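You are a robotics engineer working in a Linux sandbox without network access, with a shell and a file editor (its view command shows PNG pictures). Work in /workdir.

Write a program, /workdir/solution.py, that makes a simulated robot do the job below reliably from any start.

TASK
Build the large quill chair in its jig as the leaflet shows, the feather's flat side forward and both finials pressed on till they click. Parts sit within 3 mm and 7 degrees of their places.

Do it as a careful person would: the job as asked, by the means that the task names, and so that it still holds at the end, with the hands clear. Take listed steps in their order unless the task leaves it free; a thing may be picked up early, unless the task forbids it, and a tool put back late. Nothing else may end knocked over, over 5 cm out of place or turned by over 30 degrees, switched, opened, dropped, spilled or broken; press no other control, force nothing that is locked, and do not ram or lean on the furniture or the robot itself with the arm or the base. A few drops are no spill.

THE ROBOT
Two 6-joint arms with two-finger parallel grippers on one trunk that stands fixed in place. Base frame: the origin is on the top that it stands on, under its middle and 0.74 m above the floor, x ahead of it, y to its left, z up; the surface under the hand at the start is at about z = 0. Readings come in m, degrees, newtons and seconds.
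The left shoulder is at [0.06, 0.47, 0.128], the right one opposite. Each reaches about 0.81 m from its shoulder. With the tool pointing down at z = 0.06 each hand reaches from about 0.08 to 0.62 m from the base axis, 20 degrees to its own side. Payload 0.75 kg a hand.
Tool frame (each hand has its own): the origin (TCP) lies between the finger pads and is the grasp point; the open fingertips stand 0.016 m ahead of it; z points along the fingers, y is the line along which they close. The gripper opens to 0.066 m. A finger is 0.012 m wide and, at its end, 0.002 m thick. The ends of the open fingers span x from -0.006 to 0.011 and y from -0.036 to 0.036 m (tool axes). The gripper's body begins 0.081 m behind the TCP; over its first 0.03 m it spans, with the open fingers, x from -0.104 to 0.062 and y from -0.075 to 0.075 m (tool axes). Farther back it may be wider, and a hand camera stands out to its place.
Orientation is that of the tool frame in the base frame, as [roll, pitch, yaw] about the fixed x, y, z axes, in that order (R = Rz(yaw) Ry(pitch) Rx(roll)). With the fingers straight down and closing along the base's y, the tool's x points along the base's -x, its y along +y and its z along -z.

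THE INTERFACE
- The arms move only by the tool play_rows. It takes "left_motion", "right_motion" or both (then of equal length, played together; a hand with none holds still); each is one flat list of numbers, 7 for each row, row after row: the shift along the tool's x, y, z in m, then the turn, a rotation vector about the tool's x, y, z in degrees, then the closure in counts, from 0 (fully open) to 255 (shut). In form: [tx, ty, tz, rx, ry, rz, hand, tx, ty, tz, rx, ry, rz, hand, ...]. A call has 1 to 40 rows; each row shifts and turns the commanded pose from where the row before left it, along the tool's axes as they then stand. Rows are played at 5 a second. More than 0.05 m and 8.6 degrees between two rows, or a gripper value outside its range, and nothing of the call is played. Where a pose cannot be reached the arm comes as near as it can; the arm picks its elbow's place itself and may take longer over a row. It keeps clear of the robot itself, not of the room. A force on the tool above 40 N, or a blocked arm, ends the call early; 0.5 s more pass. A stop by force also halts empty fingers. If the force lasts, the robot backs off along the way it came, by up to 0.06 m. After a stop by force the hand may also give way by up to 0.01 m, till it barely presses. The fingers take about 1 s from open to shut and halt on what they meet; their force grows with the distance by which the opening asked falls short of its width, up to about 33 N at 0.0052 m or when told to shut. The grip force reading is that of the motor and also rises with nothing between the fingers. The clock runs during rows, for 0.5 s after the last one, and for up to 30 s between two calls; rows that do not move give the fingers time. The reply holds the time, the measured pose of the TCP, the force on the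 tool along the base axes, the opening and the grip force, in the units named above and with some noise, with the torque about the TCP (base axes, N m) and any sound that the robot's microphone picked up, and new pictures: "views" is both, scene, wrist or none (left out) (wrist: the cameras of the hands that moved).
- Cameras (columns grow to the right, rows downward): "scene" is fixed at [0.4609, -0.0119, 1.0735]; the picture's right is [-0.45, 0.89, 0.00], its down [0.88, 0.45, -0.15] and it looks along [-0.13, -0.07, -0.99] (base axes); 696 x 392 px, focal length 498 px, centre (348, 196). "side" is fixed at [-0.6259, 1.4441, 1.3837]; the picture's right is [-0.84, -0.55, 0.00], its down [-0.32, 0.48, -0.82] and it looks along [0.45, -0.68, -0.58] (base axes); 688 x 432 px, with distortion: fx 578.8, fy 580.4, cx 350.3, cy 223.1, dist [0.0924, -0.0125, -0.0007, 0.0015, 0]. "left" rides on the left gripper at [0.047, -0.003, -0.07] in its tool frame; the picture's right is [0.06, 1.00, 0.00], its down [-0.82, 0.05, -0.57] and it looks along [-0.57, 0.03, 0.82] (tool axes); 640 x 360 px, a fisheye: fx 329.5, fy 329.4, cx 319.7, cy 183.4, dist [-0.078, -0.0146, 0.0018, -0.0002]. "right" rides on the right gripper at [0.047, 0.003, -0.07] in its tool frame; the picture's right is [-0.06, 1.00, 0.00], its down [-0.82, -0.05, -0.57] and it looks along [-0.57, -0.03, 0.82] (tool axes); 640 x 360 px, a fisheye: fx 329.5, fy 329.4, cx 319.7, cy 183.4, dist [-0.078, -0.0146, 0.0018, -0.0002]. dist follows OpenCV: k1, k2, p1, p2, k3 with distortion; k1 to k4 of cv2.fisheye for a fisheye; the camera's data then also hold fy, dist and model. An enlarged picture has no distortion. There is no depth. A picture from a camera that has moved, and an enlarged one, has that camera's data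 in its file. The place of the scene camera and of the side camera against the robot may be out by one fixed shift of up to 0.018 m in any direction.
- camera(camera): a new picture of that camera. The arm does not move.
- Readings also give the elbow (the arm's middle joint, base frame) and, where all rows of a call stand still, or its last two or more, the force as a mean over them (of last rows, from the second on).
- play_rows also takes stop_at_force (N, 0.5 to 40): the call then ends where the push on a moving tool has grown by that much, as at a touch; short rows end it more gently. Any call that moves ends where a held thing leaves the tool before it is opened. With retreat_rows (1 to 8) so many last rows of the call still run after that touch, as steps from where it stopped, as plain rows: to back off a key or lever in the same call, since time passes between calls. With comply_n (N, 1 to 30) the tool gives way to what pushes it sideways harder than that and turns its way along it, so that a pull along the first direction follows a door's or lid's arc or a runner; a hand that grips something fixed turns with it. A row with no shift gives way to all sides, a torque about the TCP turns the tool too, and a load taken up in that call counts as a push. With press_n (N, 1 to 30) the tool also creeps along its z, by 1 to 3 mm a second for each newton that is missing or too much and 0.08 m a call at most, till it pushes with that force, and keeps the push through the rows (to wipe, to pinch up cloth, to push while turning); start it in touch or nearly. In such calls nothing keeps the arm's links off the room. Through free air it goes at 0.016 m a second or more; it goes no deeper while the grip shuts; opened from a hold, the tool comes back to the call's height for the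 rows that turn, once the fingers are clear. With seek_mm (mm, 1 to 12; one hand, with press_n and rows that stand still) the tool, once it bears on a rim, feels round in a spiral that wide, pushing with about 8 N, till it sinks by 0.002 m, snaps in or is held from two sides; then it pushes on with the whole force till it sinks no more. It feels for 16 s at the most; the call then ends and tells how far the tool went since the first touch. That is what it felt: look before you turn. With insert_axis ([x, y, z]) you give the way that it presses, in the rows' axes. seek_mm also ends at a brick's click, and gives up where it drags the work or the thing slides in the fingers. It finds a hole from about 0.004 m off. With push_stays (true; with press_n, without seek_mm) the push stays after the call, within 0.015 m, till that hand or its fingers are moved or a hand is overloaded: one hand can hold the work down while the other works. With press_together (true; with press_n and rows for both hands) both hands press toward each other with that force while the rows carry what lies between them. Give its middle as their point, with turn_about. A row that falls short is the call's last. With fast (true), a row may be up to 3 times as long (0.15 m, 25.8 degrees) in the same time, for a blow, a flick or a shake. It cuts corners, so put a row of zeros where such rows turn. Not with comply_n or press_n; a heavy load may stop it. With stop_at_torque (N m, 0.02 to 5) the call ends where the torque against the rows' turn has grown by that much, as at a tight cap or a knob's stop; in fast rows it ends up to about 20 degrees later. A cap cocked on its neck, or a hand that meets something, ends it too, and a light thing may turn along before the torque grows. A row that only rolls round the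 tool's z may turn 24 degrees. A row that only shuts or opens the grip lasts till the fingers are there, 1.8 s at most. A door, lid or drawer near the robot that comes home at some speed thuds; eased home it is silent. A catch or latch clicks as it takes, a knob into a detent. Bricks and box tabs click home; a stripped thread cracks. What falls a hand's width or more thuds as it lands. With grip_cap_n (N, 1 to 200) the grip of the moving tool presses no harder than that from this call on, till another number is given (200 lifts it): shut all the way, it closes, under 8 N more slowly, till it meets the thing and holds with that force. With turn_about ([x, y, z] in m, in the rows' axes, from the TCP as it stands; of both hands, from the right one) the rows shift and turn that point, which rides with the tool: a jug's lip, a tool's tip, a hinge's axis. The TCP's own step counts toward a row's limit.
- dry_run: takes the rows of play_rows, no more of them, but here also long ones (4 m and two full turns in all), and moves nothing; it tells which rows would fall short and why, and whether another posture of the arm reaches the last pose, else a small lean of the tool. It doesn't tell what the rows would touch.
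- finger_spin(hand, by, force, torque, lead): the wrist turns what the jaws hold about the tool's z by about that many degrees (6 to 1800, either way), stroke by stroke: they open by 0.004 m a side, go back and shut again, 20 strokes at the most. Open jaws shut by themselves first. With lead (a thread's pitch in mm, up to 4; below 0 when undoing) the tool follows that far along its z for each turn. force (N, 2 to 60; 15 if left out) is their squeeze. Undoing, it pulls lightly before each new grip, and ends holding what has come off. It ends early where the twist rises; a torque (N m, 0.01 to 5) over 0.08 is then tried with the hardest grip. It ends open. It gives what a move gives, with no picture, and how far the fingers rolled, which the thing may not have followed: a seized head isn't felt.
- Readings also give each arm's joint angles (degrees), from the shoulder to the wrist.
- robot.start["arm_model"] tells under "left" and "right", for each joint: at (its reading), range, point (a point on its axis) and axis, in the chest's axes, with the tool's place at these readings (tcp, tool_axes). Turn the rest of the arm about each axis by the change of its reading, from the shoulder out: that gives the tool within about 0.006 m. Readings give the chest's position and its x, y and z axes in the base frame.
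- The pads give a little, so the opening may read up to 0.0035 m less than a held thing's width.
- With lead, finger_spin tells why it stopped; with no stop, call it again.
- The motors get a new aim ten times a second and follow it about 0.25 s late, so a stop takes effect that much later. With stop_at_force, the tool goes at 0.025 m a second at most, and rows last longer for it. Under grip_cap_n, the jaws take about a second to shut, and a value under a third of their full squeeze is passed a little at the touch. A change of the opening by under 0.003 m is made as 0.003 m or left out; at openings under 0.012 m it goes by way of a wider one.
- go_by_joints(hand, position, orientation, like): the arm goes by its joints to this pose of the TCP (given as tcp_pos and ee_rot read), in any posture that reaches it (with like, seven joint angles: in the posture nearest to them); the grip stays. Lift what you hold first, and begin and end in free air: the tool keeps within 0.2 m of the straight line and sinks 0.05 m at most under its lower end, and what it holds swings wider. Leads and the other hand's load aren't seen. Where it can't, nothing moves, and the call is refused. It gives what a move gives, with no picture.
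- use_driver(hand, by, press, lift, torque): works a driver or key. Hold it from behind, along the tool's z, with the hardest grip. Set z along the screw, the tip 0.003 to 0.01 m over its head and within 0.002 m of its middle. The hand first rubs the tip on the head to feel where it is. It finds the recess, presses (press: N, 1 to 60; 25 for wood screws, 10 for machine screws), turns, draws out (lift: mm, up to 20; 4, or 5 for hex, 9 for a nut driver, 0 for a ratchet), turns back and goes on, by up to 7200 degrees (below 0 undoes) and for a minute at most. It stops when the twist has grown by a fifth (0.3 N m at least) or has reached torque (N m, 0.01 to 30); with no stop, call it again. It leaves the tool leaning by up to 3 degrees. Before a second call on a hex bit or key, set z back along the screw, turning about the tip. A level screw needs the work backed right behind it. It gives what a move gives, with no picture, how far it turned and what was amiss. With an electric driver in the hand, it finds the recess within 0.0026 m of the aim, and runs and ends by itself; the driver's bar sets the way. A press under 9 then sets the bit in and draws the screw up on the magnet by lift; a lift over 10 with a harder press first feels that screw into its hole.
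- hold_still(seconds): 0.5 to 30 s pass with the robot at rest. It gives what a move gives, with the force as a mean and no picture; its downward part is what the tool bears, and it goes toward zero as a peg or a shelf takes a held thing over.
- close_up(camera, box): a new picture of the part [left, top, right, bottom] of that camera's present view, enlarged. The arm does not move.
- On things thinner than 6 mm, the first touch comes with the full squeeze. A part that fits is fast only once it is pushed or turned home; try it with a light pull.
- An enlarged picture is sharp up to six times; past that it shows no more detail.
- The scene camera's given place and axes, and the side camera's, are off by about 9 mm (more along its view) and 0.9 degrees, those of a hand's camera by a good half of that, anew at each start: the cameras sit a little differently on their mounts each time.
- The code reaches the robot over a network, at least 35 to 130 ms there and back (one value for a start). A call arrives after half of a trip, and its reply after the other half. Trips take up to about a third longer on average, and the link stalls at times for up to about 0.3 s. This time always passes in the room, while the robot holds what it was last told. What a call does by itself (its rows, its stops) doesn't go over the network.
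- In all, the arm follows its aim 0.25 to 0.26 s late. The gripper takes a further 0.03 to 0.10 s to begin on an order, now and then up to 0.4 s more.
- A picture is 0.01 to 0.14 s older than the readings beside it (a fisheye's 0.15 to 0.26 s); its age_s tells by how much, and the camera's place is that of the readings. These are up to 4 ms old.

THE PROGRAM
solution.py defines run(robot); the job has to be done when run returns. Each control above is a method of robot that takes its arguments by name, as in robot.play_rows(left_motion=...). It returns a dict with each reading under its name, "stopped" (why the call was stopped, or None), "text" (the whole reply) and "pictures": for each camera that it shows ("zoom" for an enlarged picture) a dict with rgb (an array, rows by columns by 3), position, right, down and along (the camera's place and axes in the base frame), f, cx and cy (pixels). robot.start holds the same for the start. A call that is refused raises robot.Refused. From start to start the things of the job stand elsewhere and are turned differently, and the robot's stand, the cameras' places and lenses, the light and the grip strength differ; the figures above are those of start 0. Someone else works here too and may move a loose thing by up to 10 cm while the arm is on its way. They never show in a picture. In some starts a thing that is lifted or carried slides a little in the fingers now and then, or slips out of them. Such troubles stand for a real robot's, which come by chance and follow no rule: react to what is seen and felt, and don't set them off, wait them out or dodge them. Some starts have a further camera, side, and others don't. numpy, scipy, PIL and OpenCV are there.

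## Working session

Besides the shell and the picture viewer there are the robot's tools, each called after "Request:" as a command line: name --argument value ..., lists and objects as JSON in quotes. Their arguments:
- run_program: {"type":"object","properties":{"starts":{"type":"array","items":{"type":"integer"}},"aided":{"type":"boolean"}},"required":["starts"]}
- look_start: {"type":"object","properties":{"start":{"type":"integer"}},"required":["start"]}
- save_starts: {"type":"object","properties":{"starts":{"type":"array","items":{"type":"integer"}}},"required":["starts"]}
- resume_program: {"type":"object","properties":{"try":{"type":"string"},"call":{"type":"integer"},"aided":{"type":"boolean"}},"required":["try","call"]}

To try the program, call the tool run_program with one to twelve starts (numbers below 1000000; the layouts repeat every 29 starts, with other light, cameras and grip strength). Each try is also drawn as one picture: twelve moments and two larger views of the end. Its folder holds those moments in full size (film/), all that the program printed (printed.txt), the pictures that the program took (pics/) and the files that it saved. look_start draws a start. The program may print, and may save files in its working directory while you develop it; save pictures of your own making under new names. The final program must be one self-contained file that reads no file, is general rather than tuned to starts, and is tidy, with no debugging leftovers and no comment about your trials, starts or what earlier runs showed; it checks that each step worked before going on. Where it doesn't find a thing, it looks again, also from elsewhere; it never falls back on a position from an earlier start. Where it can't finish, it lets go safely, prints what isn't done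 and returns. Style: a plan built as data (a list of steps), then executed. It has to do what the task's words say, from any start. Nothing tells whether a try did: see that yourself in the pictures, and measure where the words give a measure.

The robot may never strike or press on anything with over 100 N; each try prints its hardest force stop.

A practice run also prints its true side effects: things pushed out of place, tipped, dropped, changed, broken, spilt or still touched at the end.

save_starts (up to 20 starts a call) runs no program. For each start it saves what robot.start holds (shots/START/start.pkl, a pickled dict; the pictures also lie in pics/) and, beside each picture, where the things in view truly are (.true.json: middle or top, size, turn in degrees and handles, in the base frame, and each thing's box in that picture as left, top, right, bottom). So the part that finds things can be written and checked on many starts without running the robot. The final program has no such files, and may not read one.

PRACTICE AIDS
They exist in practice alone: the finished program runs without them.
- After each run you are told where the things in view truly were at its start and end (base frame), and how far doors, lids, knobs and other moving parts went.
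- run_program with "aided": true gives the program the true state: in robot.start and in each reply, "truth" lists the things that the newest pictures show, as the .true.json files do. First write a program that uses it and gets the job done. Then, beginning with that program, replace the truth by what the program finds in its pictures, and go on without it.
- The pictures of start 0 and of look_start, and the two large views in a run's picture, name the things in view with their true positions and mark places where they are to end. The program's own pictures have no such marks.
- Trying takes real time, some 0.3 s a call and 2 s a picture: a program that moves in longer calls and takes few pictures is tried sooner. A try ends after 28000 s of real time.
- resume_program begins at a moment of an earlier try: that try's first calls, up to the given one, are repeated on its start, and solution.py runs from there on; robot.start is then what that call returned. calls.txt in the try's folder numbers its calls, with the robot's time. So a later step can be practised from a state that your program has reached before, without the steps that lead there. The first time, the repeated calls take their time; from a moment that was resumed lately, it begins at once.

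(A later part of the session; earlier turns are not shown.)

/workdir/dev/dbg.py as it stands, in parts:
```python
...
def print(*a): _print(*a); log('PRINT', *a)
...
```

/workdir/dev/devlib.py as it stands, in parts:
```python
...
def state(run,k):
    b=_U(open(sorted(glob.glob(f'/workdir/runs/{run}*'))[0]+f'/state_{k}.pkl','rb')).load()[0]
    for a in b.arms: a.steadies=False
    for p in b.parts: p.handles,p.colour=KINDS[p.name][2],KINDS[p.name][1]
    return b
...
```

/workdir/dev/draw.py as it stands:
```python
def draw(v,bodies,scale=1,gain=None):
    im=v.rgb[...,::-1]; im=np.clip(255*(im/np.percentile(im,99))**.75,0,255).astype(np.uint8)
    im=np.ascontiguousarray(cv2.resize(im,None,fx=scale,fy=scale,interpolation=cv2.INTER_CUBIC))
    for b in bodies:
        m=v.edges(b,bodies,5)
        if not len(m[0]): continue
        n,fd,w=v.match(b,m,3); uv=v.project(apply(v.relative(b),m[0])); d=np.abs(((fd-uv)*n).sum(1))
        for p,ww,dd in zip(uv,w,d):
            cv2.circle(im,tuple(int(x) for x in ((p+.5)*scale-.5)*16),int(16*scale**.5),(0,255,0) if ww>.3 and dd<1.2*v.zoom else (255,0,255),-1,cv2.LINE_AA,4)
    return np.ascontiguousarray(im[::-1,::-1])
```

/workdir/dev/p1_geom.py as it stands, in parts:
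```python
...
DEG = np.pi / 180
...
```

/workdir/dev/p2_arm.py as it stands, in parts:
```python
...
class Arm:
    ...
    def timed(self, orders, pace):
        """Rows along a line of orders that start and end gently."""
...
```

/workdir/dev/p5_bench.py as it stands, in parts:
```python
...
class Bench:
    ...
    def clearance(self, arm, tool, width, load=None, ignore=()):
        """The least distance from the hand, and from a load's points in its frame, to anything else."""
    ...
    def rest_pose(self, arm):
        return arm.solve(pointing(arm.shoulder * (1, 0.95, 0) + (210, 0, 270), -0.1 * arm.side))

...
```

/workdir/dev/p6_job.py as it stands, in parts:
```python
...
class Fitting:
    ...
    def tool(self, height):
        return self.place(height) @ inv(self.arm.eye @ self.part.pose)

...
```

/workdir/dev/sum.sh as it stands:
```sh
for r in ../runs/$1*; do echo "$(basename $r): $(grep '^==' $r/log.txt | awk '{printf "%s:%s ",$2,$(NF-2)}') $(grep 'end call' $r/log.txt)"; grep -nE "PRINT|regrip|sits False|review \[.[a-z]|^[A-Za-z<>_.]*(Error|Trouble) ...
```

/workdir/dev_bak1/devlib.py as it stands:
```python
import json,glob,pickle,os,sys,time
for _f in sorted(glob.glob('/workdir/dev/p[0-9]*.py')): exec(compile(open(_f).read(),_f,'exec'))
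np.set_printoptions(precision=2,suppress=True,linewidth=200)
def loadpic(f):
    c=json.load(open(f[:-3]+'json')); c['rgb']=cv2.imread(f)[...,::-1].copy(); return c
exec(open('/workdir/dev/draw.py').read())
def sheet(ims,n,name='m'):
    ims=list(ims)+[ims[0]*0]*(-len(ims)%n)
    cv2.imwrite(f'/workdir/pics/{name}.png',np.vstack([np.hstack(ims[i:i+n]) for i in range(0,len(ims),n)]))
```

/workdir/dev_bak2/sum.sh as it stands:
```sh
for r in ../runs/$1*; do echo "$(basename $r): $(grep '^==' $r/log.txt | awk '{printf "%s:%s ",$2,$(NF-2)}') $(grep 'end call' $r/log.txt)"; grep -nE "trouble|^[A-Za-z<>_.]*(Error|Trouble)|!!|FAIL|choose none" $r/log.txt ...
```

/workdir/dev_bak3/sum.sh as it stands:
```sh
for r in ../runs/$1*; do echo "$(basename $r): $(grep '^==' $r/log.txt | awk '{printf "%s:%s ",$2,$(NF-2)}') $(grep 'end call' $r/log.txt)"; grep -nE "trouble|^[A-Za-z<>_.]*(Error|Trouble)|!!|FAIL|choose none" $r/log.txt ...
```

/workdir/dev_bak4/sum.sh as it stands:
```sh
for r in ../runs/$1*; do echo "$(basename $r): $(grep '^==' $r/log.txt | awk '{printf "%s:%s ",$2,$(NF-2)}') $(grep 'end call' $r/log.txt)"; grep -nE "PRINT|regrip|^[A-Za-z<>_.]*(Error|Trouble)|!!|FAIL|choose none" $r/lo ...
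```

Request:
run_program --starts '[29009,58013,87015,116026]'

```text
start 29009: the program ran to its end; ended at 1334 s after 657 calls; force stops 0; side effects: none; picture: runs/044_start29009/film.png
truly, at the start (base frame, m): swan quill leg middle [0.455, 0.32, 0.054], turned -90.0 degrees; swan quill leg middle [0.455, 0.272, 0.054], turned -90.0 degrees; swan quill leg middle [0.455, 0.224, 0.054], turned -90.0 degrees; swan quill leg middle [0.455, 0.176, 0.054], turned -90.0 degrees; quill stretcher frame middle [0.35, 0.185, 0.023], turned -90.0 degrees; maple seat frame middle [0.312, 0.357, 0.021], turned -114.0 degrees; long quill post middle [0.465, -0.136, 0.08], turned -90.0 degrees; long quill post middle [0.465, -0.248, 0.08], turned -90.0 degrees; maple back rail middle [0.38, -0.15, 0.023], turned -90.0 degrees; feather splat middle [0.465, -0.189, 0.055], turned -90.0 degrees; arched crest rail middle [0.468, -0.058, 0.02], turned 30.0 degrees; drop-in seat pad middle [0.436, -0.308, 0.019], turned -173.0 degrees; brass finial middle [0.383, -0.356, 0.017], turned 142.0 degrees; brass finial middle [0.339, -0.35, 0.017], turned 133.0 degrees; weighted chair jig middle [0.325, 0.02, 0.023], turned -90.0 degrees; chair job board middle [0.36, 0.02, 0.014], turned -90.0 degrees
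truly, at the end (base frame, m): swan quill leg middle [0.351, -0.012, 0.061], turned -144.0 degrees; swan quill leg middle [0.297, -0.011, 0.061], turned -123.0 degrees; swan quill leg middle [0.351, 0.053, 0.061], turned -117.0 degrees; swan quill leg middle [0.297, 0.053, 0.061], turned -118.0 degrees; quill stretcher frame middle [0.324, 0.02, 0.057], turned -90.0 degrees; maple seat frame middle [0.329, 0.021, 0.101], turned -90.0 degrees; long quill post middle [0.366, 0.057, 0.163], turned 10.0 degrees; long quill post middle [0.366, -0.015, 0.163], turned -44.0 degrees; maple back rail middle [0.366, 0.021, 0.129], turned -90.0 degrees; feather splat middle [0.366, 0.024, 0.166], turned -91.0 degrees; arched crest rail middle [0.366, 0.021, 0.22], turned 90.0 degrees; drop-in seat pad middle [0.324, 0.021, 0.109], turned -90.0 degrees; brass finial middle [0.366, -0.015, 0.232], turned -132.0 degrees; brass finial middle [0.366, 0.057, 0.232], turned -117.0 degrees; teal t-shirt middle [0.304, 0.545, 0.034], its own corners (two of the hem, then the upper outer ends) [[0.373, 0.545, 0.002], [0.316, 0.545, 0.001], [0.275, 0.639, 0.001], [0.363, 0.463, 0.005]], the middle of its top edge [0.213, 0.55, 0.002], 21% lying open; yellow duster middle [0.384, -0.495, 0.016], its own corners [[0.398, -0.523, 0.001], [0.309, -0.489, 0.001], [0.391, -0.546, 0.021], [0.52, -0.53, 0.001]], 28% lying open
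seat: the seat is not where it was
second finial: the finial does not go in
The chair is built.

start 58013: the program ran to its end; ended at 1837 s after 826 calls; force stops 0; side effects: none; picture: runs/044_start58013/film.png
truly, at the start (base frame, m): swan quill leg middle [0.455, 0.32, 0.054], turned -90.0 degrees; swan quill leg middle [0.455, 0.272, 0.054], turned -90.0 degrees; swan quill leg middle [0.455, 0.224, 0.054], turned -90.0 degrees; swan quill leg middle [0.455, 0.176, 0.054], turned -90.0 degrees; quill stretcher frame middle [0.35, 0.185, 0.023], turned -90.0 degrees; maple seat frame middle [0.367, 0.365, 0.022], turned -177.0 degrees; long quill post middle [0.465, -0.136, 0.08], turned -90.0 degrees; long quill post middle [0.465, -0.248, 0.08], turned -90.0 degrees; maple back rail middle [0.38, -0.15, 0.023], turned -90.0 degrees; feather splat middle [0.465, -0.189, 0.055], turned -90.0 degrees; arched crest rail middle [0.507, -0.049, 0.02], turned 93.0 degrees; drop-in seat pad middle [0.341, -0.374, 0.019], turned -151.0 degrees; brass finial middle [0.35, -0.237, 0.017], turned 149.0 degrees; brass finial middle [0.508, -0.244, 0.017], turned 173.0 degrees; weighted chair jig middle [0.325, 0.02, 0.023], turned -90.0 degrees; chair job board middle [0.36, 0.02, 0.014], turned -90.0 degrees
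truly, at the end (base frame, m): swan quill leg middle [0.352, -0.011, 0.062], turned -118.0 degrees; swan quill leg middle [0.298, -0.011, 0.062], turned -120.0 degrees; swan quill leg middle [0.351, 0.053, 0.062], turned -119.0 degrees; swan quill leg middle [0.297, 0.053, 0.062], turned -103.0 degrees; quill stretcher frame middle [0.325, 0.021, 0.058], turned -90.0 degrees; maple seat frame middle [0.33, 0.021, 0.101], turned -90.0 degrees; long quill post middle [0.497, 0.108, 0.019], turned -109.0 degrees; long quill post middle [0.488, 0.036, 0.018], turned -107.0 degrees; maple back rail middle [0.522, 0.063, 0.019], turned -102.0 degrees; feather splat middle [0.488, 0.102, 0.014], turned 132.0 degrees; arched crest rail middle [0.432, 0.092, 0.017], turned 72.0 degrees; drop-in seat pad middle [0.218, 0.119, 0.019], turned 171.0 degrees; brass finial middle [0.349, -0.237, 0.017], turned 149.0 degrees; brass finial middle [0.432, 0.13, 0.017], turned -107.0 degrees; teal t-shirt middle [0.304, 0.545, 0.034], its own corners (two of the hem, then the upper outer ends) [[0.373, 0.545, 0.002], [0.316, 0.545, 0.001], [0.275, 0.639, 0.001], [0.363, 0.463, 0.005]], the middle of its top edge [0.213, 0.55, 0.002], 21% lying open; yellow duster middle [0.384, -0.495, 0.016], its own corners [[0.398, -0.523, 0.001], [0.309, -0.489, 0.001], [0.391, -0.546, 0.021], [0.52, -0.53, 0.001]], 28% lying open
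second finial: the left hand does not bear on the pad
feather: there is no way to take the feather
left post: there is no way to take the post
left post: there is no way to take the post
left post: there is no way to take the post
left post: there is no way to take the post
left post: there is no way to take the post
left post: there is no way to take the post
left post: there is no way to take the post
Stopped: the left post could not be fitted.
Not done: left post, right post, back rail, feather, crest, first finial, second finial.

start 87015: the program ran to its end; ended at 1022 s after 507 calls; force stops 0; side effects: none; picture: runs/044_start87015/film.png
truly, at the start (base frame, m): swan quill leg middle [0.455, 0.17, 0.054], turned -90.0 degrees; swan quill leg middle [0.455, 0.122, 0.054], turned -90.0 degrees; swan quill leg middle [0.455, 0.074, 0.054], turned -90.0 degrees; swan quill leg middle [0.455, 0.026, 0.054], turned -90.0 degrees; quill stretcher frame middle [0.35, 0.035, 0.023], turned -90.0 degrees; maple seat frame middle [0.273, 0.204, 0.021], turned -99.0 degrees; long quill post middle [0.465, -0.286, 0.08], turned -90.0 degrees; long quill post middle [0.465, -0.398, 0.08], turned -90.0 degrees; maple back rail middle [0.38, -0.3, 0.023], turned -90.0 degrees; feather splat middle [0.465, -0.339, 0.055], turned -90.0 degrees; arched crest rail middle [0.461, -0.134, 0.02], turned -55.0 degrees; drop-in seat pad middle [0.283, -0.504, 0.019], turned 76.0 degrees; brass finial middle [0.324, -0.378, 0.017], turned -136.0 degrees; brass finial middle [0.355, -0.547, 0.007], turned -56.0 degrees; weighted chair jig middle [0.325, -0.13, 0.023], turned -90.0 degrees; chair job board middle [0.36, -0.13, 0.014], turned -90.0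 degrees
truly, at the end (base frame, m): swan quill leg middle [0.351, -0.16, 0.061], turned -32.0 degrees; swan quill leg middle [0.297, -0.16, 0.061], turned -147.0 degrees; swan quill leg middle [0.351, -0.096, 0.061], turned -105.0 degrees; swan quill leg middle [0.296, -0.096, 0.061], turned -105.0 degrees; quill stretcher frame middle [0.324, -0.128, 0.057], turned -90.0 degrees; maple seat frame middle [0.328, -0.128, 0.101], turned -90.0 degrees; long quill post middle [0.365, -0.091, 0.163], turned -47.0 degrees; long quill post middle [0.366, -0.163, 0.163], turned -55.0 degrees; maple back rail middle [0.365, -0.127, 0.129], turned -90.0 degrees; feather splat middle [0.365, -0.124, 0.166], turned -89.0 degrees; arched crest rail middle [0.365, -0.127, 0.22], turned -89.0 degrees; drop-in seat pad middle [0.323, -0.127, 0.109], turned -180.0 degrees; brass finial middle [0.366, -0.163, 0.232], turned -146.0 degrees; brass finial middle [0.365, -0.091, 0.232], turned 116.0 degrees; teal t-shirt middle [0.303, 0.395, 0.034], its own corners (two of the hem, then the upper outer ends) [[0.372, 0.395, 0.002], [0.316, 0.395, 0.001], [0.275, 0.489, 0.001], [0.362, 0.313, 0.005]], the middle of its top edge [0.212, 0.4, 0.002], 21% lying open; yellow duster middle [0.384, -0.645, 0.016], its own corners [[0.398, -0.672, 0.001], [0.309, -0.639, 0.001], [0.391, -0.696, 0.021], [0.52, -0.68, 0.001]], 28% lying open
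The chair is built.

start 116026: the program ran to its end; ended at 2307 s after 1115 calls; force stops 0; side effects: none; picture: runs/044_start116026/film.png
truly, at the start (base frame, m): swan quill leg middle [0.455, 0.17, 0.054], turned -90.0 degrees; swan quill leg middle [0.455, 0.122, 0.054], turned -90.0 degrees; swan quill leg middle [0.455, 0.074, 0.054], turned -90.0 degrees; swan quill leg middle [0.455, 0.026, 0.054], turned -90.0 degrees; quill stretcher frame middle [0.35, 0.035, 0.023], turned -90.0 degrees; maple seat frame middle [0.479, 0.26, 0.015], turned 80.0 degrees; long quill post middle [0.465, -0.286, 0.08], turned -90.0 degrees; long quill post middle [0.465, -0.398, 0.08], turned -90.0 degrees; maple back rail middle [0.38, -0.3, 0.023], turned -90.0 degrees; feather splat middle [0.465, -0.339, 0.055], turned -90.0 degrees; arched crest rail middle [0.506, -0.152, 0.02], turned -94.0 degrees; drop-in seat pad middle [0.234, -0.358, 0.019], turned 104.0 degrees; brass finial middle [0.402, -0.392, 0.017], turned -175.0 degrees; brass finial middle [0.353, -0.435, 0.017], turned -54.0 degrees; weighted chair jig middle [0.325, -0.13, 0.023], turned -90.0 degrees; chair job board middle [0.36, -0.13, 0.014], turned -90.0 degrees
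truly, at the end (base frame, m): swan quill leg middle [0.352, -0.162, 0.061], turned -29.0 degrees; swan quill leg middle [0.298, -0.162, 0.061], turned -106.0 degrees; swan quill leg middle [0.352, -0.098, 0.061], turned -105.0 degrees; swan quill leg middle [0.298, -0.098, 0.061], turned -105.0 degrees; quill stretcher frame middle [0.325, -0.13, 0.057], turned -90.0 degrees; maple seat frame middle [0.33, -0.13, 0.101], turned -90.0 degrees; long quill post middle [0.449, 0.424, 0.008], turned -42.0 degrees; long quill post middle [0.497, 0.37, 0.008], turned -42.0 degrees; maple back rail middle [0.454, 0.375, 0.008], turned -47.0 degrees; feather splat middle [0.481, 0.409, 0.004], turned -42.0 degrees; arched crest rail middle [0.515, 0.443, 0.007], turned 140.0 degrees; drop-in seat pad middle [0.317, -0.136, 0.115], turned -179.0 degrees; brass finial middle [0.402, -0.393, 0.017], turned -175.0 degrees; brass finial middle [0.495, 0.476, 0.007], turned -42.0 degrees; teal t-shirt middle [0.303, 0.395, 0.034], its own corners (two of the hem, then the upper outer ends) [[0.373, 0.395, 0.002], [0.316, 0.395, 0.001], [0.275, 0.488, 0.001], [0.363, 0.313, 0.005]], the middle of its top edge [0.212, 0.4, 0.002], 21% lying open; yellow duster middle [0.384, -0.645, 0.016], its own corners [[0.398, -0.673, 0.001], [0.309, -0.639, 0.001], [0.391, -0.696, 0.021], [0.52, -0.68, 0.001]], 28% lying open
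crest: the crest is not where it was
second finial: the left hand does not bear on the pad
feather: the feather is not to be found
feather: there is no way to take the feather
feather: the feather is not to be found
feather: the feather is not to be found
feather: the feather is not to be found
feather: the feather is not to be found
Stopped: the feather could not be fitted.
Not done: feather, first finial, second finial.
```

```bash
cd /workdir/dev; bash sum.sh 044 14; for s in 58013 116026; do n=$(grep -n "^== 12" ../runs/044_start$s/log.txt | head -1 | cut -d: -f1); echo; awk -v n=$n 'NR>=n' ../runs/044_start$s/log.txt | grep -v "^  look#.* ok  " | cut -c1-170 | head -62; done
```

```text
044_start116026: 0:85 1:170 2:220 3:272 4:319 5:392 6:506 7:562 8:611 9:660 10:733 10:793 11:834 99:868 11:869 12:995 13:1088 99:1210 10:1210 99:1379 10:1380 99:1564 10:1564 99:1743 10:1744 99:1923 10:1923 99:2112 10:2113 99:2300  end call 1115 t 2307.20 cpu 360.46
311:  sits False [-0.1  0.  -0.2 -0.2  0.3 -5. ] sd 0.4
315:  sits False [-0.1  0.  -0.2 -0.2  0.2 -5.1] sd 0.4
324:  did regrip
341:PRINT crest: the crest is not where it was
430:   !! None snap
440:   !! None thud, thud
458:PRINT second finial: the left hand does not bear on the pad
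477:  sits False UNSEEN sd 1.5
484:  sits False UNSEEN sd 1.2
488:== 99 review ['first finial', 'feather'] call 580 t 1210 cpu 189
529:  look#644 l FAIL  4/4 d [ 0.1 -0.1  0.3] v105
530:  look#646 l FAIL  4/4 d [ 0.1 -0.1  0.3] v106
531:  look#649 l FAIL  3/3 d [ 0.2 -0.2 -0.1] v107
532:  look#651 l FAIL  3/3 d [ 0.2 -0.2 -0.1] v108
044_start29009: 0:82 1:163 2:212 3:258 4:304 5:393 99:421 5:421 6:480 7:538 8:584 9:631 10:712 11:774 12:892 13:986 99:1217 13:1217 99:1326  end call 657 t 1333.50 cpu 197.20
160:PRINT seat: the seat is not where it was
410:   !! None snap
498:PRINT second finial: the finial does not go in
552:   !! None snap
580:PRINT The chair is built.
044_start58013: 0:79 1:162 2:215 3:264 4:312 5:377 6:440 7:502 8:551 9:606 10:691 11:758 12:867 13:1030 99:1167 10:1168 99:1341 7:1342 99:1488 7:1488 99:1545 7:1546 99:1602 7:1602 99:1659 7:1659 99:1716 7:1716 99:1773 7:1773 99:1829  end call 826 t 1836.80 cpu 2664.77
433:   !! None snap
443:   !! None thud, thud, thud, thud
464:PRINT second finial: the left hand does not bear on the pad
483:  sits False UNSEEN sd 1.5
490:  sits False UNSEEN sd 0.3
497:  sits False UNSEEN sd 1.3
501:== 99 review ['first finial', 'crest', 'feather'] call 602 t 1167 cpu 187
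532:PRINT feather: there is no way to take the feather
539:  sits False [-0.  -0.  19.9  0.7  2.7  1. ] sd 0.5
546:  sits False UNSEEN sd 1.5
553:  sits False UNSEEN sd 1.5
557:== 99 review ['back rail', 'right post', 'left post'] call 679 t 1341 cpu 232
583:PRINT left post: there is no way to take the post
606:PRINT left post: there is no way to take the post
044_start87015: 0:81 1:186 2:231 3:279 4:324 5:391 6:453 7:503 8:550 9:596 10:677 11:733 12:811 13:898 99:1015  end call 507 t 1021.50 cpu 168.50
369:   !! None snap
405:   !! None snap
433:PRINT The chair is built.

== 12 first finial call 444 t 867 cpu 152
    grip 66 width 66.00
   meas inspect finial 0.81/281 d [-0.  0. -0. -0.  0. -0.] at [ 142.6 -272.9   16.7] ax [27.  50.3] yaw 63.5 v81 
 RELAY
 choose right [-4.5  0.  12.6] head 62 lean 5 q [ 25.  33.  81.   4.  63. -39.] -> head 0 lean 5 q [ 59.  10. 117.  -6.  50.  61.] short 0.00 cost 7.20 opening 28 1s
    grip 28 width 27.90
   meas grab finial 0.84/297 d [-0.1 -0.1  0.   0.1  0.2 -0. ] at [ 142.6 -272.9   16.8] ax [27.1 50.2] yaw 63.6 v82 
    creep  [ 0.4 -1.1 18.4] -> [1.9 1.5 3.6] turn [ 0.3 -0.4 -0.1] Fz 0
    creep  [ 1.9  1.5 19.1] -> [-0.6 -0.3 -0.5] turn [-0.1  0.2  0.1] Fz 0
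    grip 0 width 13.20
  look#458 r ok T 107/116 d [0.7 0.1 0.5] 
   meas grab finial 0.76/262 d [-0.1  0.1  0.1  0.3 -0.3 -0. ] at [ 143.  -273.    16.9] ax [27.3 50.1] yaw 66.8 v83 
   meas check_hold finial 0.75/69 d [ 0.2  0.   0.  -0.  -0.6  0. ] at [-111.6 -181.7   36. ] ax [57. -0.] yaw 0.7 v84 
    creep  [ 0.7 -1.6 10.6] -> [2.  0.4 1.8] turn [ 0.2 -0.2  0. ] Fz -0
    creep  [ 2.   0.4 10.8] -> [0.7 0.3 0.2] turn [ 0.1  0.1 -0.2] Fz -1
    grip 35.20 width 35.10
    creep  [  2.4   0.  -34.9] -> [-1.8 -2.9 -5.1] turn [-0.8  0.4 -0.2] Fz -3
    grip 66 width 66.00
   meas inspect finial 0.63/209 d [ 0.8  0.2  0.  -0.5 -0.1  0. ] at [-110.5 -180.8   12.9] ax [56.4 -5.2] yaw -2.4 v85 
 RELAY
 choose right [-4.4  0.  13.4] head -5 lean -1 q [ 55.  12. 115.   2.  53.  58.] -> head 0 lean -5 q [ 54.  14. 113.   5.  57.  50.] short 0.00 cost 7.56 opening 28 2s
    grip 28 width 27.90
   meas grab finial 0.73/239 d [ 0.   1.1  0.  -3.  -0.7  0. ] at [-110.3 -179.7   12.8] ax [56.5 -2.2] yaw -2.5 v86 
    creep  [ 0.7 -2.2 18. ] -> [1.4 0.9 1.4] turn [ 0.3 -0.1 -0. ] Fz 2
    creep  [ 1.4  0.9 16.9] -> [0.8 0.3 0.9] turn [ 0.1 -0.1  0. ] Fz 1
    grip 0 width 13.20
  look#480 r ok T 180/223 d [0.4 0.  0.3] 
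   meas grab finial 0.62/208 d [-0.1 -0.2  0.3 -0.1 -0.1 -0. ] at [-110.1 -179.8   13. ] ax [56.4 -2. ] yaw -2.2 v87 
   meas check_hold finial 0.64/67 d [ 0.1 -0.1 -0.   0.  -0.2 -0. ] at [-112.2 -180.4   36.8] ax [57.1  0.2] yaw 1.9 v88 
    creep  [ 0.2 -0.4 11.2] -> [0.8 0.  1.2] turn [ 0.  -0.3  0.1] Fz 1
    creep  [ 0.8  0.  10.2] -> [-0.7 -0.4 -0.2] turn [-0.1 -0.   0.1] Fz -0
    grip 35.20 width 35.40
    creep  [ -3.4  -0.1 -34.8] -> [-2.  -3.6 -5.9] turn [-0.8  0.6 -0.1] Fz -5
    grip 66 width 66.00
   meas inspect finial 0.89/255 d [-0. -0. -0.  0. -0.  0.] at [-115.5 -181.2   16.9] ax [57.   2.4] yaw 0.1 v89 
 choose right [-3.4  0.  15.5] head 2 lean -35 q [44. 28. 97. 22. 83. 33.] -> head 75 lean 50 q [ 54.  17.  77.  26.  41. -35.] short 0.00 cost 4.12 opening 28 1s
    grip 28 width 27.90
   meas grab finial 0.90/219 d [ 0.8  0.2  0.1 -0.2 -0.4  0. ] at [-115.3 -181.    16.1] ax [56.9  2.6] yaw 0.3 v90 
    creep  [20.   0.2 14.4] -> [ 1.  -0.2 -3. ] turn [-0.4  0.   0.1] Fz -3
    creep  [ 1.  -0.2 12.5] -> [0.9 1.3 4.3] turn [ 0.4 -0.5  0. ] Fz 0
    creep  [0.9 1.3 4.3] -> [ 0.1 -0.2  1.7] turn [ 0.1 -0.  -0.1] Fz -0
    grip 0 width 13.20
  look#503 r ok T 176/190 d [ 0.3 -0.  -0. ] 
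   meas grab finial 0.89/165 d [-0.2  0.  -0.1  0.4 -0.6 -0. ] at [-115.4 -181.3   16.3] ax [56.9  2.2] yaw 1.6 v91 
 steady left head -18 lean 65 q [-80.  20. 106.  81.  55. -57.] apart 46 2s
    grip 0 width 0.00
    creep  [-1.  -2.2 16.6] -> [-0.5 -2.   2.5] turn [-0.6  0.   0.3] Fz 1
    creep  [-0.5 -2.   2.5] -> [ 0.2  0.7 -1.4] turn [0.  0.  0.1] Fz 1
    press (8,) [0.2 0.7 5.6] -> [-0.8  2.4 -0.3] turn [-0.4  1.   0.9] Fz 13
    creep  [-1.8  1.9 10. ] -> [-1.3  0.9 -3.7] turn [-0.2  0.4  0. ] Fz -3
   meas check_hold finial 0.90/129 d [ 0.   0.   0.  -0.  -0.3  0. ] at [  5.6  38.  241.6] ax [ 0.2 -0.1] yaw 75.1 v92 
    creep  [-0.  -1.8  6.7] -> [-0.8 -0.4  5.6] turn [ 0.4 -0.2  0.1] Fz 2
    creep  [-0.8 -0.4  5.6] -> [ 0.1 -0.1  0.1] turn [-0.1  0.  -0.1] Fz 0
    press (5,) [ 0.1 -0.1  6.6] -> [-0.1 -1.2 -4.5] turn [-0.7  0.1  0.3] Fz 1
   !! None snap
    press (11,) [-0.1 -1.2  2. ] -> [ 0.6 -0.8  0.9] turn [ 0.  -0.3  0.1] Fz 3
  look#520 r ok T 698/742 d [0.  0.5 0.1] 
   meas check_hold finial 0.85/123 d [ 0.5  0.   0.   0.  -2.   0. ] at [  6.1  39.3 222.7] ax [-0.8 -1.7] yaw 75.8 v93 
    grip 35.20 width 35.10
    creep  [  6.7  25.6 -22.9] -> [-0.5  1.4 -3. ] turn [-0.   0.3  0.2] Fz -2
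   meas sits finial 0.93/224 d [-0.2 -0.5  1.1  1.9 -0.7  0. ] at [  6.2  37.5 222.4] ax [-0.7 -1.9] yaw 0.2 v94 
  sits True [-0.2 -0.5  1.1  1.9 -0.7  0. ] sd 1.5

== 12 first finial call 481 t 995 cpu 165
    grip 66 width 66.10
   meas inspect finial 0.83/191 d [-0. -0. -0. -0.  0. -0.] at [   3.1 -302.9   16.5] ax [-55.1 -15. ] yaw -169.6 v88 
 choose right [-3.9  0.  14.9] head -165 lean -25 q [  4. -15. 153.  15.  17. 157.] -> head 75 lean 60 q [ 39.  -6. 113.  62.  33. -76.] short 0.00 cost 9.54 opening 28 1
    grip 28 width 28.10
   meas grab finial 0.93/204 d [-0.1 -0.  -0.1  0.  -0.9  0. ] at [   3.2 -302.9   16.6] ax [-55. -15.] yaw -168.8 v89 
    creep  [-15.3  -5.   16.9] -> [-2.2 -0.1  0.1] turn [-0.4  0.2 -0. ] Fz -3
    creep  [-2.2 -0.1 15.6] -> [ 0.7 -1.5  0.8] turn [-0.2 -0.   0.1] Fz 2
    creep  [ 0.7 -1.5  0.8] -> [-0.2 -0.9  0.4] turn [ 0.  -0.  -0.3] Fz 1
    grip 0 width 13.30
  look#496 r ok T 98/110 d [ 0.3 -0.6 -0. ] 
   meas grab finial 0.78/157 d [ 0.3 -0.4 -0.  -1.6 -0.5  0. ] at [   3.5 -303.8   16.2] ax [-54.6 -16.4] yaw -168.3 v90 
 steady left head -36 lean 65 q [-79.  36.  77.  78.  40. -33.] apart 47 2s
    grip 0 width 0.00
    creep  [-1.9 -1.  18.2] -> [0.1 0.5 2.4] turn [-0.3  0.2 -0.2] Fz 0
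    press (8,) [0.1 0.5 9.4] -> [-0.8  1.4 -1.3] turn [-0.1  1.5  0.6] Fz 10
    creep  [ 1.9 -0.3  7.9] -> [0.8 0.5 1.4] turn [ 0.1 -0.3 -0.2] Fz 4
   meas check_hold finial 0.87/124 d [ 0.2 -0.1 -0.  -0.1 -0.9 -0. ] at [  8.   35.8 246.6] ax [-0.6 -1.1] yaw 74.7 v91 
    creep  [ 1.9 -1.2 11.6] -> [ 0.4 -0.1 -1.3] turn [-0.1  0.1  0.1] Fz 1
    press (5,) [ 0.4 -0.1  5.2] -> [-0.3 -2.4 -4.9] turn [-1.3 -0.7  0.4] Fz 4
   !! None snap
    press (11,) [-0.3 -2.4  1.6] -> [ 1.2 -1.5  0.3] turn [-0.3 -0.5 -0.1] Fz 2
  look#511 r ok T 365/465 d [-0.8 -0.1  0.3] 
   meas check_hold finial 0.81/89 d [ 0.1  0.1  0.2  0.4 -0.3 -0. ] at [  6.2  34.9 222.4] ax [0.  0.6] yaw 74.6 v92 
    grip 35.30 width 35.40
    creep  [  7.5  28.9 -18.3] -> [ 0.8 -0.6 -4.4] turn [-0.5  0.4 -0.2] Fz -1
   meas sits finial 0.92/172 d [-0.1 -0.1  0.8  2.1 -0.3  0. ] at [  6.8  35.8 222.3] ax [-0.3 -2.1] yaw -0.6 v93 
  sits True [-0.1 -0.1  0.8  2.1 -0.3  0. ] sd 1.5
== 13 second finial call 517 t 1088 cpu 173
   !! None thud, thud
    grip 66 width 66.10
   meas inspect finial 0.86/233 d [ 0.1 -0.   0.  -0.  -0.  -0. ] at [  40.  -271.8   14.3] ax [15.9 54.6] yaw 65.2 v94 
 choose right [-4.2  0.  14.1] head 74 lean -13 q [ 21.  13. 115. -13.  60. -44.] -> head -241 lean 70 q [  18.   13.   97.   68.   92. -111.] short 0.00 cost 8.36 openin
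    grip 28 width 28.10
   meas grab finial 0.74/217 d [-0.6  0.5 -0.2  0.1 -0.7 -0. ] at [  39.5 -271.9   14.8] ax [16.  54.5] yaw 66.0 v95 
    creep  [-0.7  7.3 14.5] -> [-0.7  1.4  0.4] turn [ 0.5 -0.2  0.2] Fz 0
    creep  [-0.7  1.4 15.9] -> [ 0.4 -0.3  0.1] turn [ 0.1 -0.1 -0.1] Fz -0
    grip 0 width 13.30
  look#532 r ok T 160/168 d [-0.2 -0.2  0.3] 
   meas grab finial 0.81/218 d [-0.2 -0.   0.3  0.2 -0.2 -0. ] at [  39.4 -271.6   15.1] ax [16.4 54.4] yaw 67.2 v96 
 steady left head -51 lean 45 q [-72.  35.  67.  24.  38.  -1.] apart 57 1s
    grip 0 width 0.00
    creep  [-2.5  1.2 17.4] -> [0.5 1.2 2.2] turn [-0.2  0.1  0.1] Fz 3
    press (8,) [0.5 1.2 9.2] -> [-1.2 -0.5  5.6] turn [-0.7  0.6  0.2] Fz 13
PRINT second finial: the left hand does not bear on the pad
   meas check_hold finial 0.75/59 d [ 0.2  0.  -0.1  0.1  0.   0. ] at [  38.  -271.8   32.9] ax [15.7 54.7] yaw 67.2 v97 
    creep  [-1.7  0.3  9.6] -> [ 0.3 -0.1  1.1] turn [-0. -0. -0.] Fz 0
    creep  [ 0.3 -0.1 10.1] -> [-0.2 -0.1  0.4] turn [-0.1  0.   0.1] Fz 3
    grip 35.30 width 35.40
    creep  [ -1.5  -7.8 -34.1] -> [-2.3 -0.6 -5.5] turn [-0.4  0.8 -0.2] Fz -4
  did put_back
  did open_up
    grip 66 width 66.10
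    grip 66 width 66.10
   meas sits finial 0.10/145 d [ 0.  -0.  -3.1  0.1  0.2  0. ] at [  6.9  35.9 218.4] ax [ 0.2 -0.1] yaw -0.6 v98 
   meas sits finial 0.32/197 d [ 0.   0.  11.7  1.6  0.6  0. ] at [  6.9  35.9 233.2] ax [ 0.6 -1.6] yaw -0.6 v99 
   meas sits finial 0.21/197 d [-0.   0.   6.1 -0.2  0.1  0. ] at [  6.8  35.9 227.6] ax [0.1 0.2] yaw -0.6 v100 
  sits False UNSEEN sd 1.5
   meas sits feather 0.24/162 d [-0.1  0.  -6.3 -0.6 -0.1 36.8] at [  6.   -0.3 118.4] ax [-0.3  0.5] yaw 38.0 v101 
   meas sits feather 0.33/160 d [ -0.    0.   -2.   -0.3   0.1 -12.7] at [  6.   -0.3 122.8] ax [0.1 0.3] yaw -11.4 v102 
   meas sits feather 0.20/158 d [ 0.1 -0.  -2.9  0.5 -0.4 18.4] at [  6.1  -0.4 121.9] ax [-0.3 -0.5] yaw 19.7 v103 
  sits False UNSEEN sd 1.2
```

```bash
cd /workdir/dev; sed -n 516,521p ../runs/044_start116026/calls.txt; grep -n "== 13" -A4 ../runs/044_start58013/log.txt | head; cat > t8.py <<'EOF'
exec(open('devlib.py').read())
for run in ('044_start116026','044_start58013','044_start87015','044_start29009'):
    b=state(run,13); arm=b.arms[0]; goal=b.rest_pose(arm)
    print(run,arm.q/DEG,goal/DEG,arm.width,'order',arm.order/DEG)
    way=b.way(arm,goal,16,0); print(np.array(way)/DEG)
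    rows=arm.timed([arm.q]+way,30)
    for q in rows[:9]: T=arm.tool(q); print('   ',T[:3,3],round(b.clearance(arm,T,0),1))
EOF
python t8.py
```

```text
516 1087.6 s close_up
517 1087.8 s close_up
518 1095.8 s play_rows
519 1100.6 s play_rows
520 1102.3 s play_rows
521 1102.5 s close_up
442:== 13 second finial call 526 t 1030 cpu 168
443-   !! None thud, thud, thud, thud
444-    grip 66 width 66.00
445-  look#531 r ok  659/715 d [0.5 0.4 0.1] 
446-   meas inspect finial 0.83/260 d [-0.1  0.  -0.   0.   0.   0. ] at [ -18.4 -263.6   16.9] ax [44.8 35.4] yaw 42.4 v95 
044_start116026 [-79.22  34.77  74.82  71.26  40.53 -26.69] [ -6.38 -27.34 108.18   0.    99.16  -0.65] 0.0 order [-79.2   33.14  74.69  71.71  40.37 -27.03]
[[-79.22  22.77  74.82  71.26  52.53 -26.69]
 [ -6.38 -27.34 108.18   0.    99.16  -0.65]
 [ -6.38 -27.34 108.18   0.    99.16  -0.65]]
    [-61.24   5.55 156.95] 25.5
    [-58.21  11.66 175.83] 43.9
    [-54.19  21.85 203.24] 41.0
    [-50.68  33.44 230.16] 34.3
    [-47.68  46.41 256.5 ] 40.3
    [-38.89  63.04 274.2 ] 223.7
    [-19.42  85.07 276.32] 229.0
    [ -1.31 108.37 278.12] 233.0
    [ 15.27 132.84 279.57] 219.0
044_start58013 [-79.5   17.8  103.81  76.89  55.94 -52.09] [ -6.39 -27.34 108.18   0.    99.16  -0.66] 0.0 order [-79.49  16.48 103.52  77.09  55.86 -51.76]
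[[-79.5    5.8  103.81  76.89  67.94 -52.09]
 [ -6.39 -27.34 108.18   0.    99.16  -0.66]
 [ -6.39 -27.34 108.18   0.    99.16  -0.66]]
    [-61.06   1.7  160.2 ] 28.7
    [-58.67   8.86 178.5 ] 46.6
    [-55.7   20.75 204.92] 40.6
    [-53.4   34.23 230.63] 37.4
    [-51.8   49.25 255.52] 43.7
    [-37.19  71.65 260.26] 209.5
    [-21.61  96.49 260.67] 214.0
    [ -8.02 122.57 260.71] 218.7
    [  3.35 149.77 260.4 ] 223.4
044_start87015 [-80.07  34.04  76.83  74.5   38.08 -32.2 ] [ -6.38 -27.33 108.11   0.    99.22  -0.65] 0.0 order [-79.87  32.38  76.55  75.09  38.02 -32.84]
[[-80.07  22.04  76.83  74.5   50.08 -32.2 ]
 [ -6.38 -27.33 108.11   0.    99.22  -0.65]
 [ -6.38 -27.33 108.11   0.    99.22  -0.65]]
    [-61.47   6.32 154.48] 22.4
    [-58.35  12.05 172.93] 40.5
    [-54.17  21.63 199.76] 41.1
    [-50.46  32.56 226.14] 32.8
    [-47.23  44.82 252.  ] 29.7
    [-40.93  59.67 272.73] 47.9
    [-21.52  80.7  274.92] 225.8
    [ -3.37 102.95 276.79] 230.9
    [ 13.32 126.27 278.32] 222.7
044_start29009 [-78.68  13.95 110.69  89.84  44.25 -56.27] [ -6.38 -27.33 108.11   0.    99.22  -0.65] 0.0 order [-78.51  12.73 109.99  89.85  44.24 -55.81]
[[-78.68   1.95 110.69  89.84  56.25 -56.27]
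 [ -6.38 -27.33 108.11   0.    99.22  -0.65]
 [ -6.38 -27.33 108.11   0.    99.22  -0.65]]
    [-60.93   2.48 159.6 ] 28.4
    [-57.56   8.86 177.91] 45.9
    [-53.18  19.62 204.42] 38.8
    [-49.49  31.98 230.34] 32.8
    [-46.5   45.91 255.55] 32.3
    [-33.    66.11 263.85] 42.2
    [-16.44  89.56 264.8 ] 210.6
    [ -1.77 114.21 265.21] 214.8
    [ 10.85 140.02 265.08] 218.9
```

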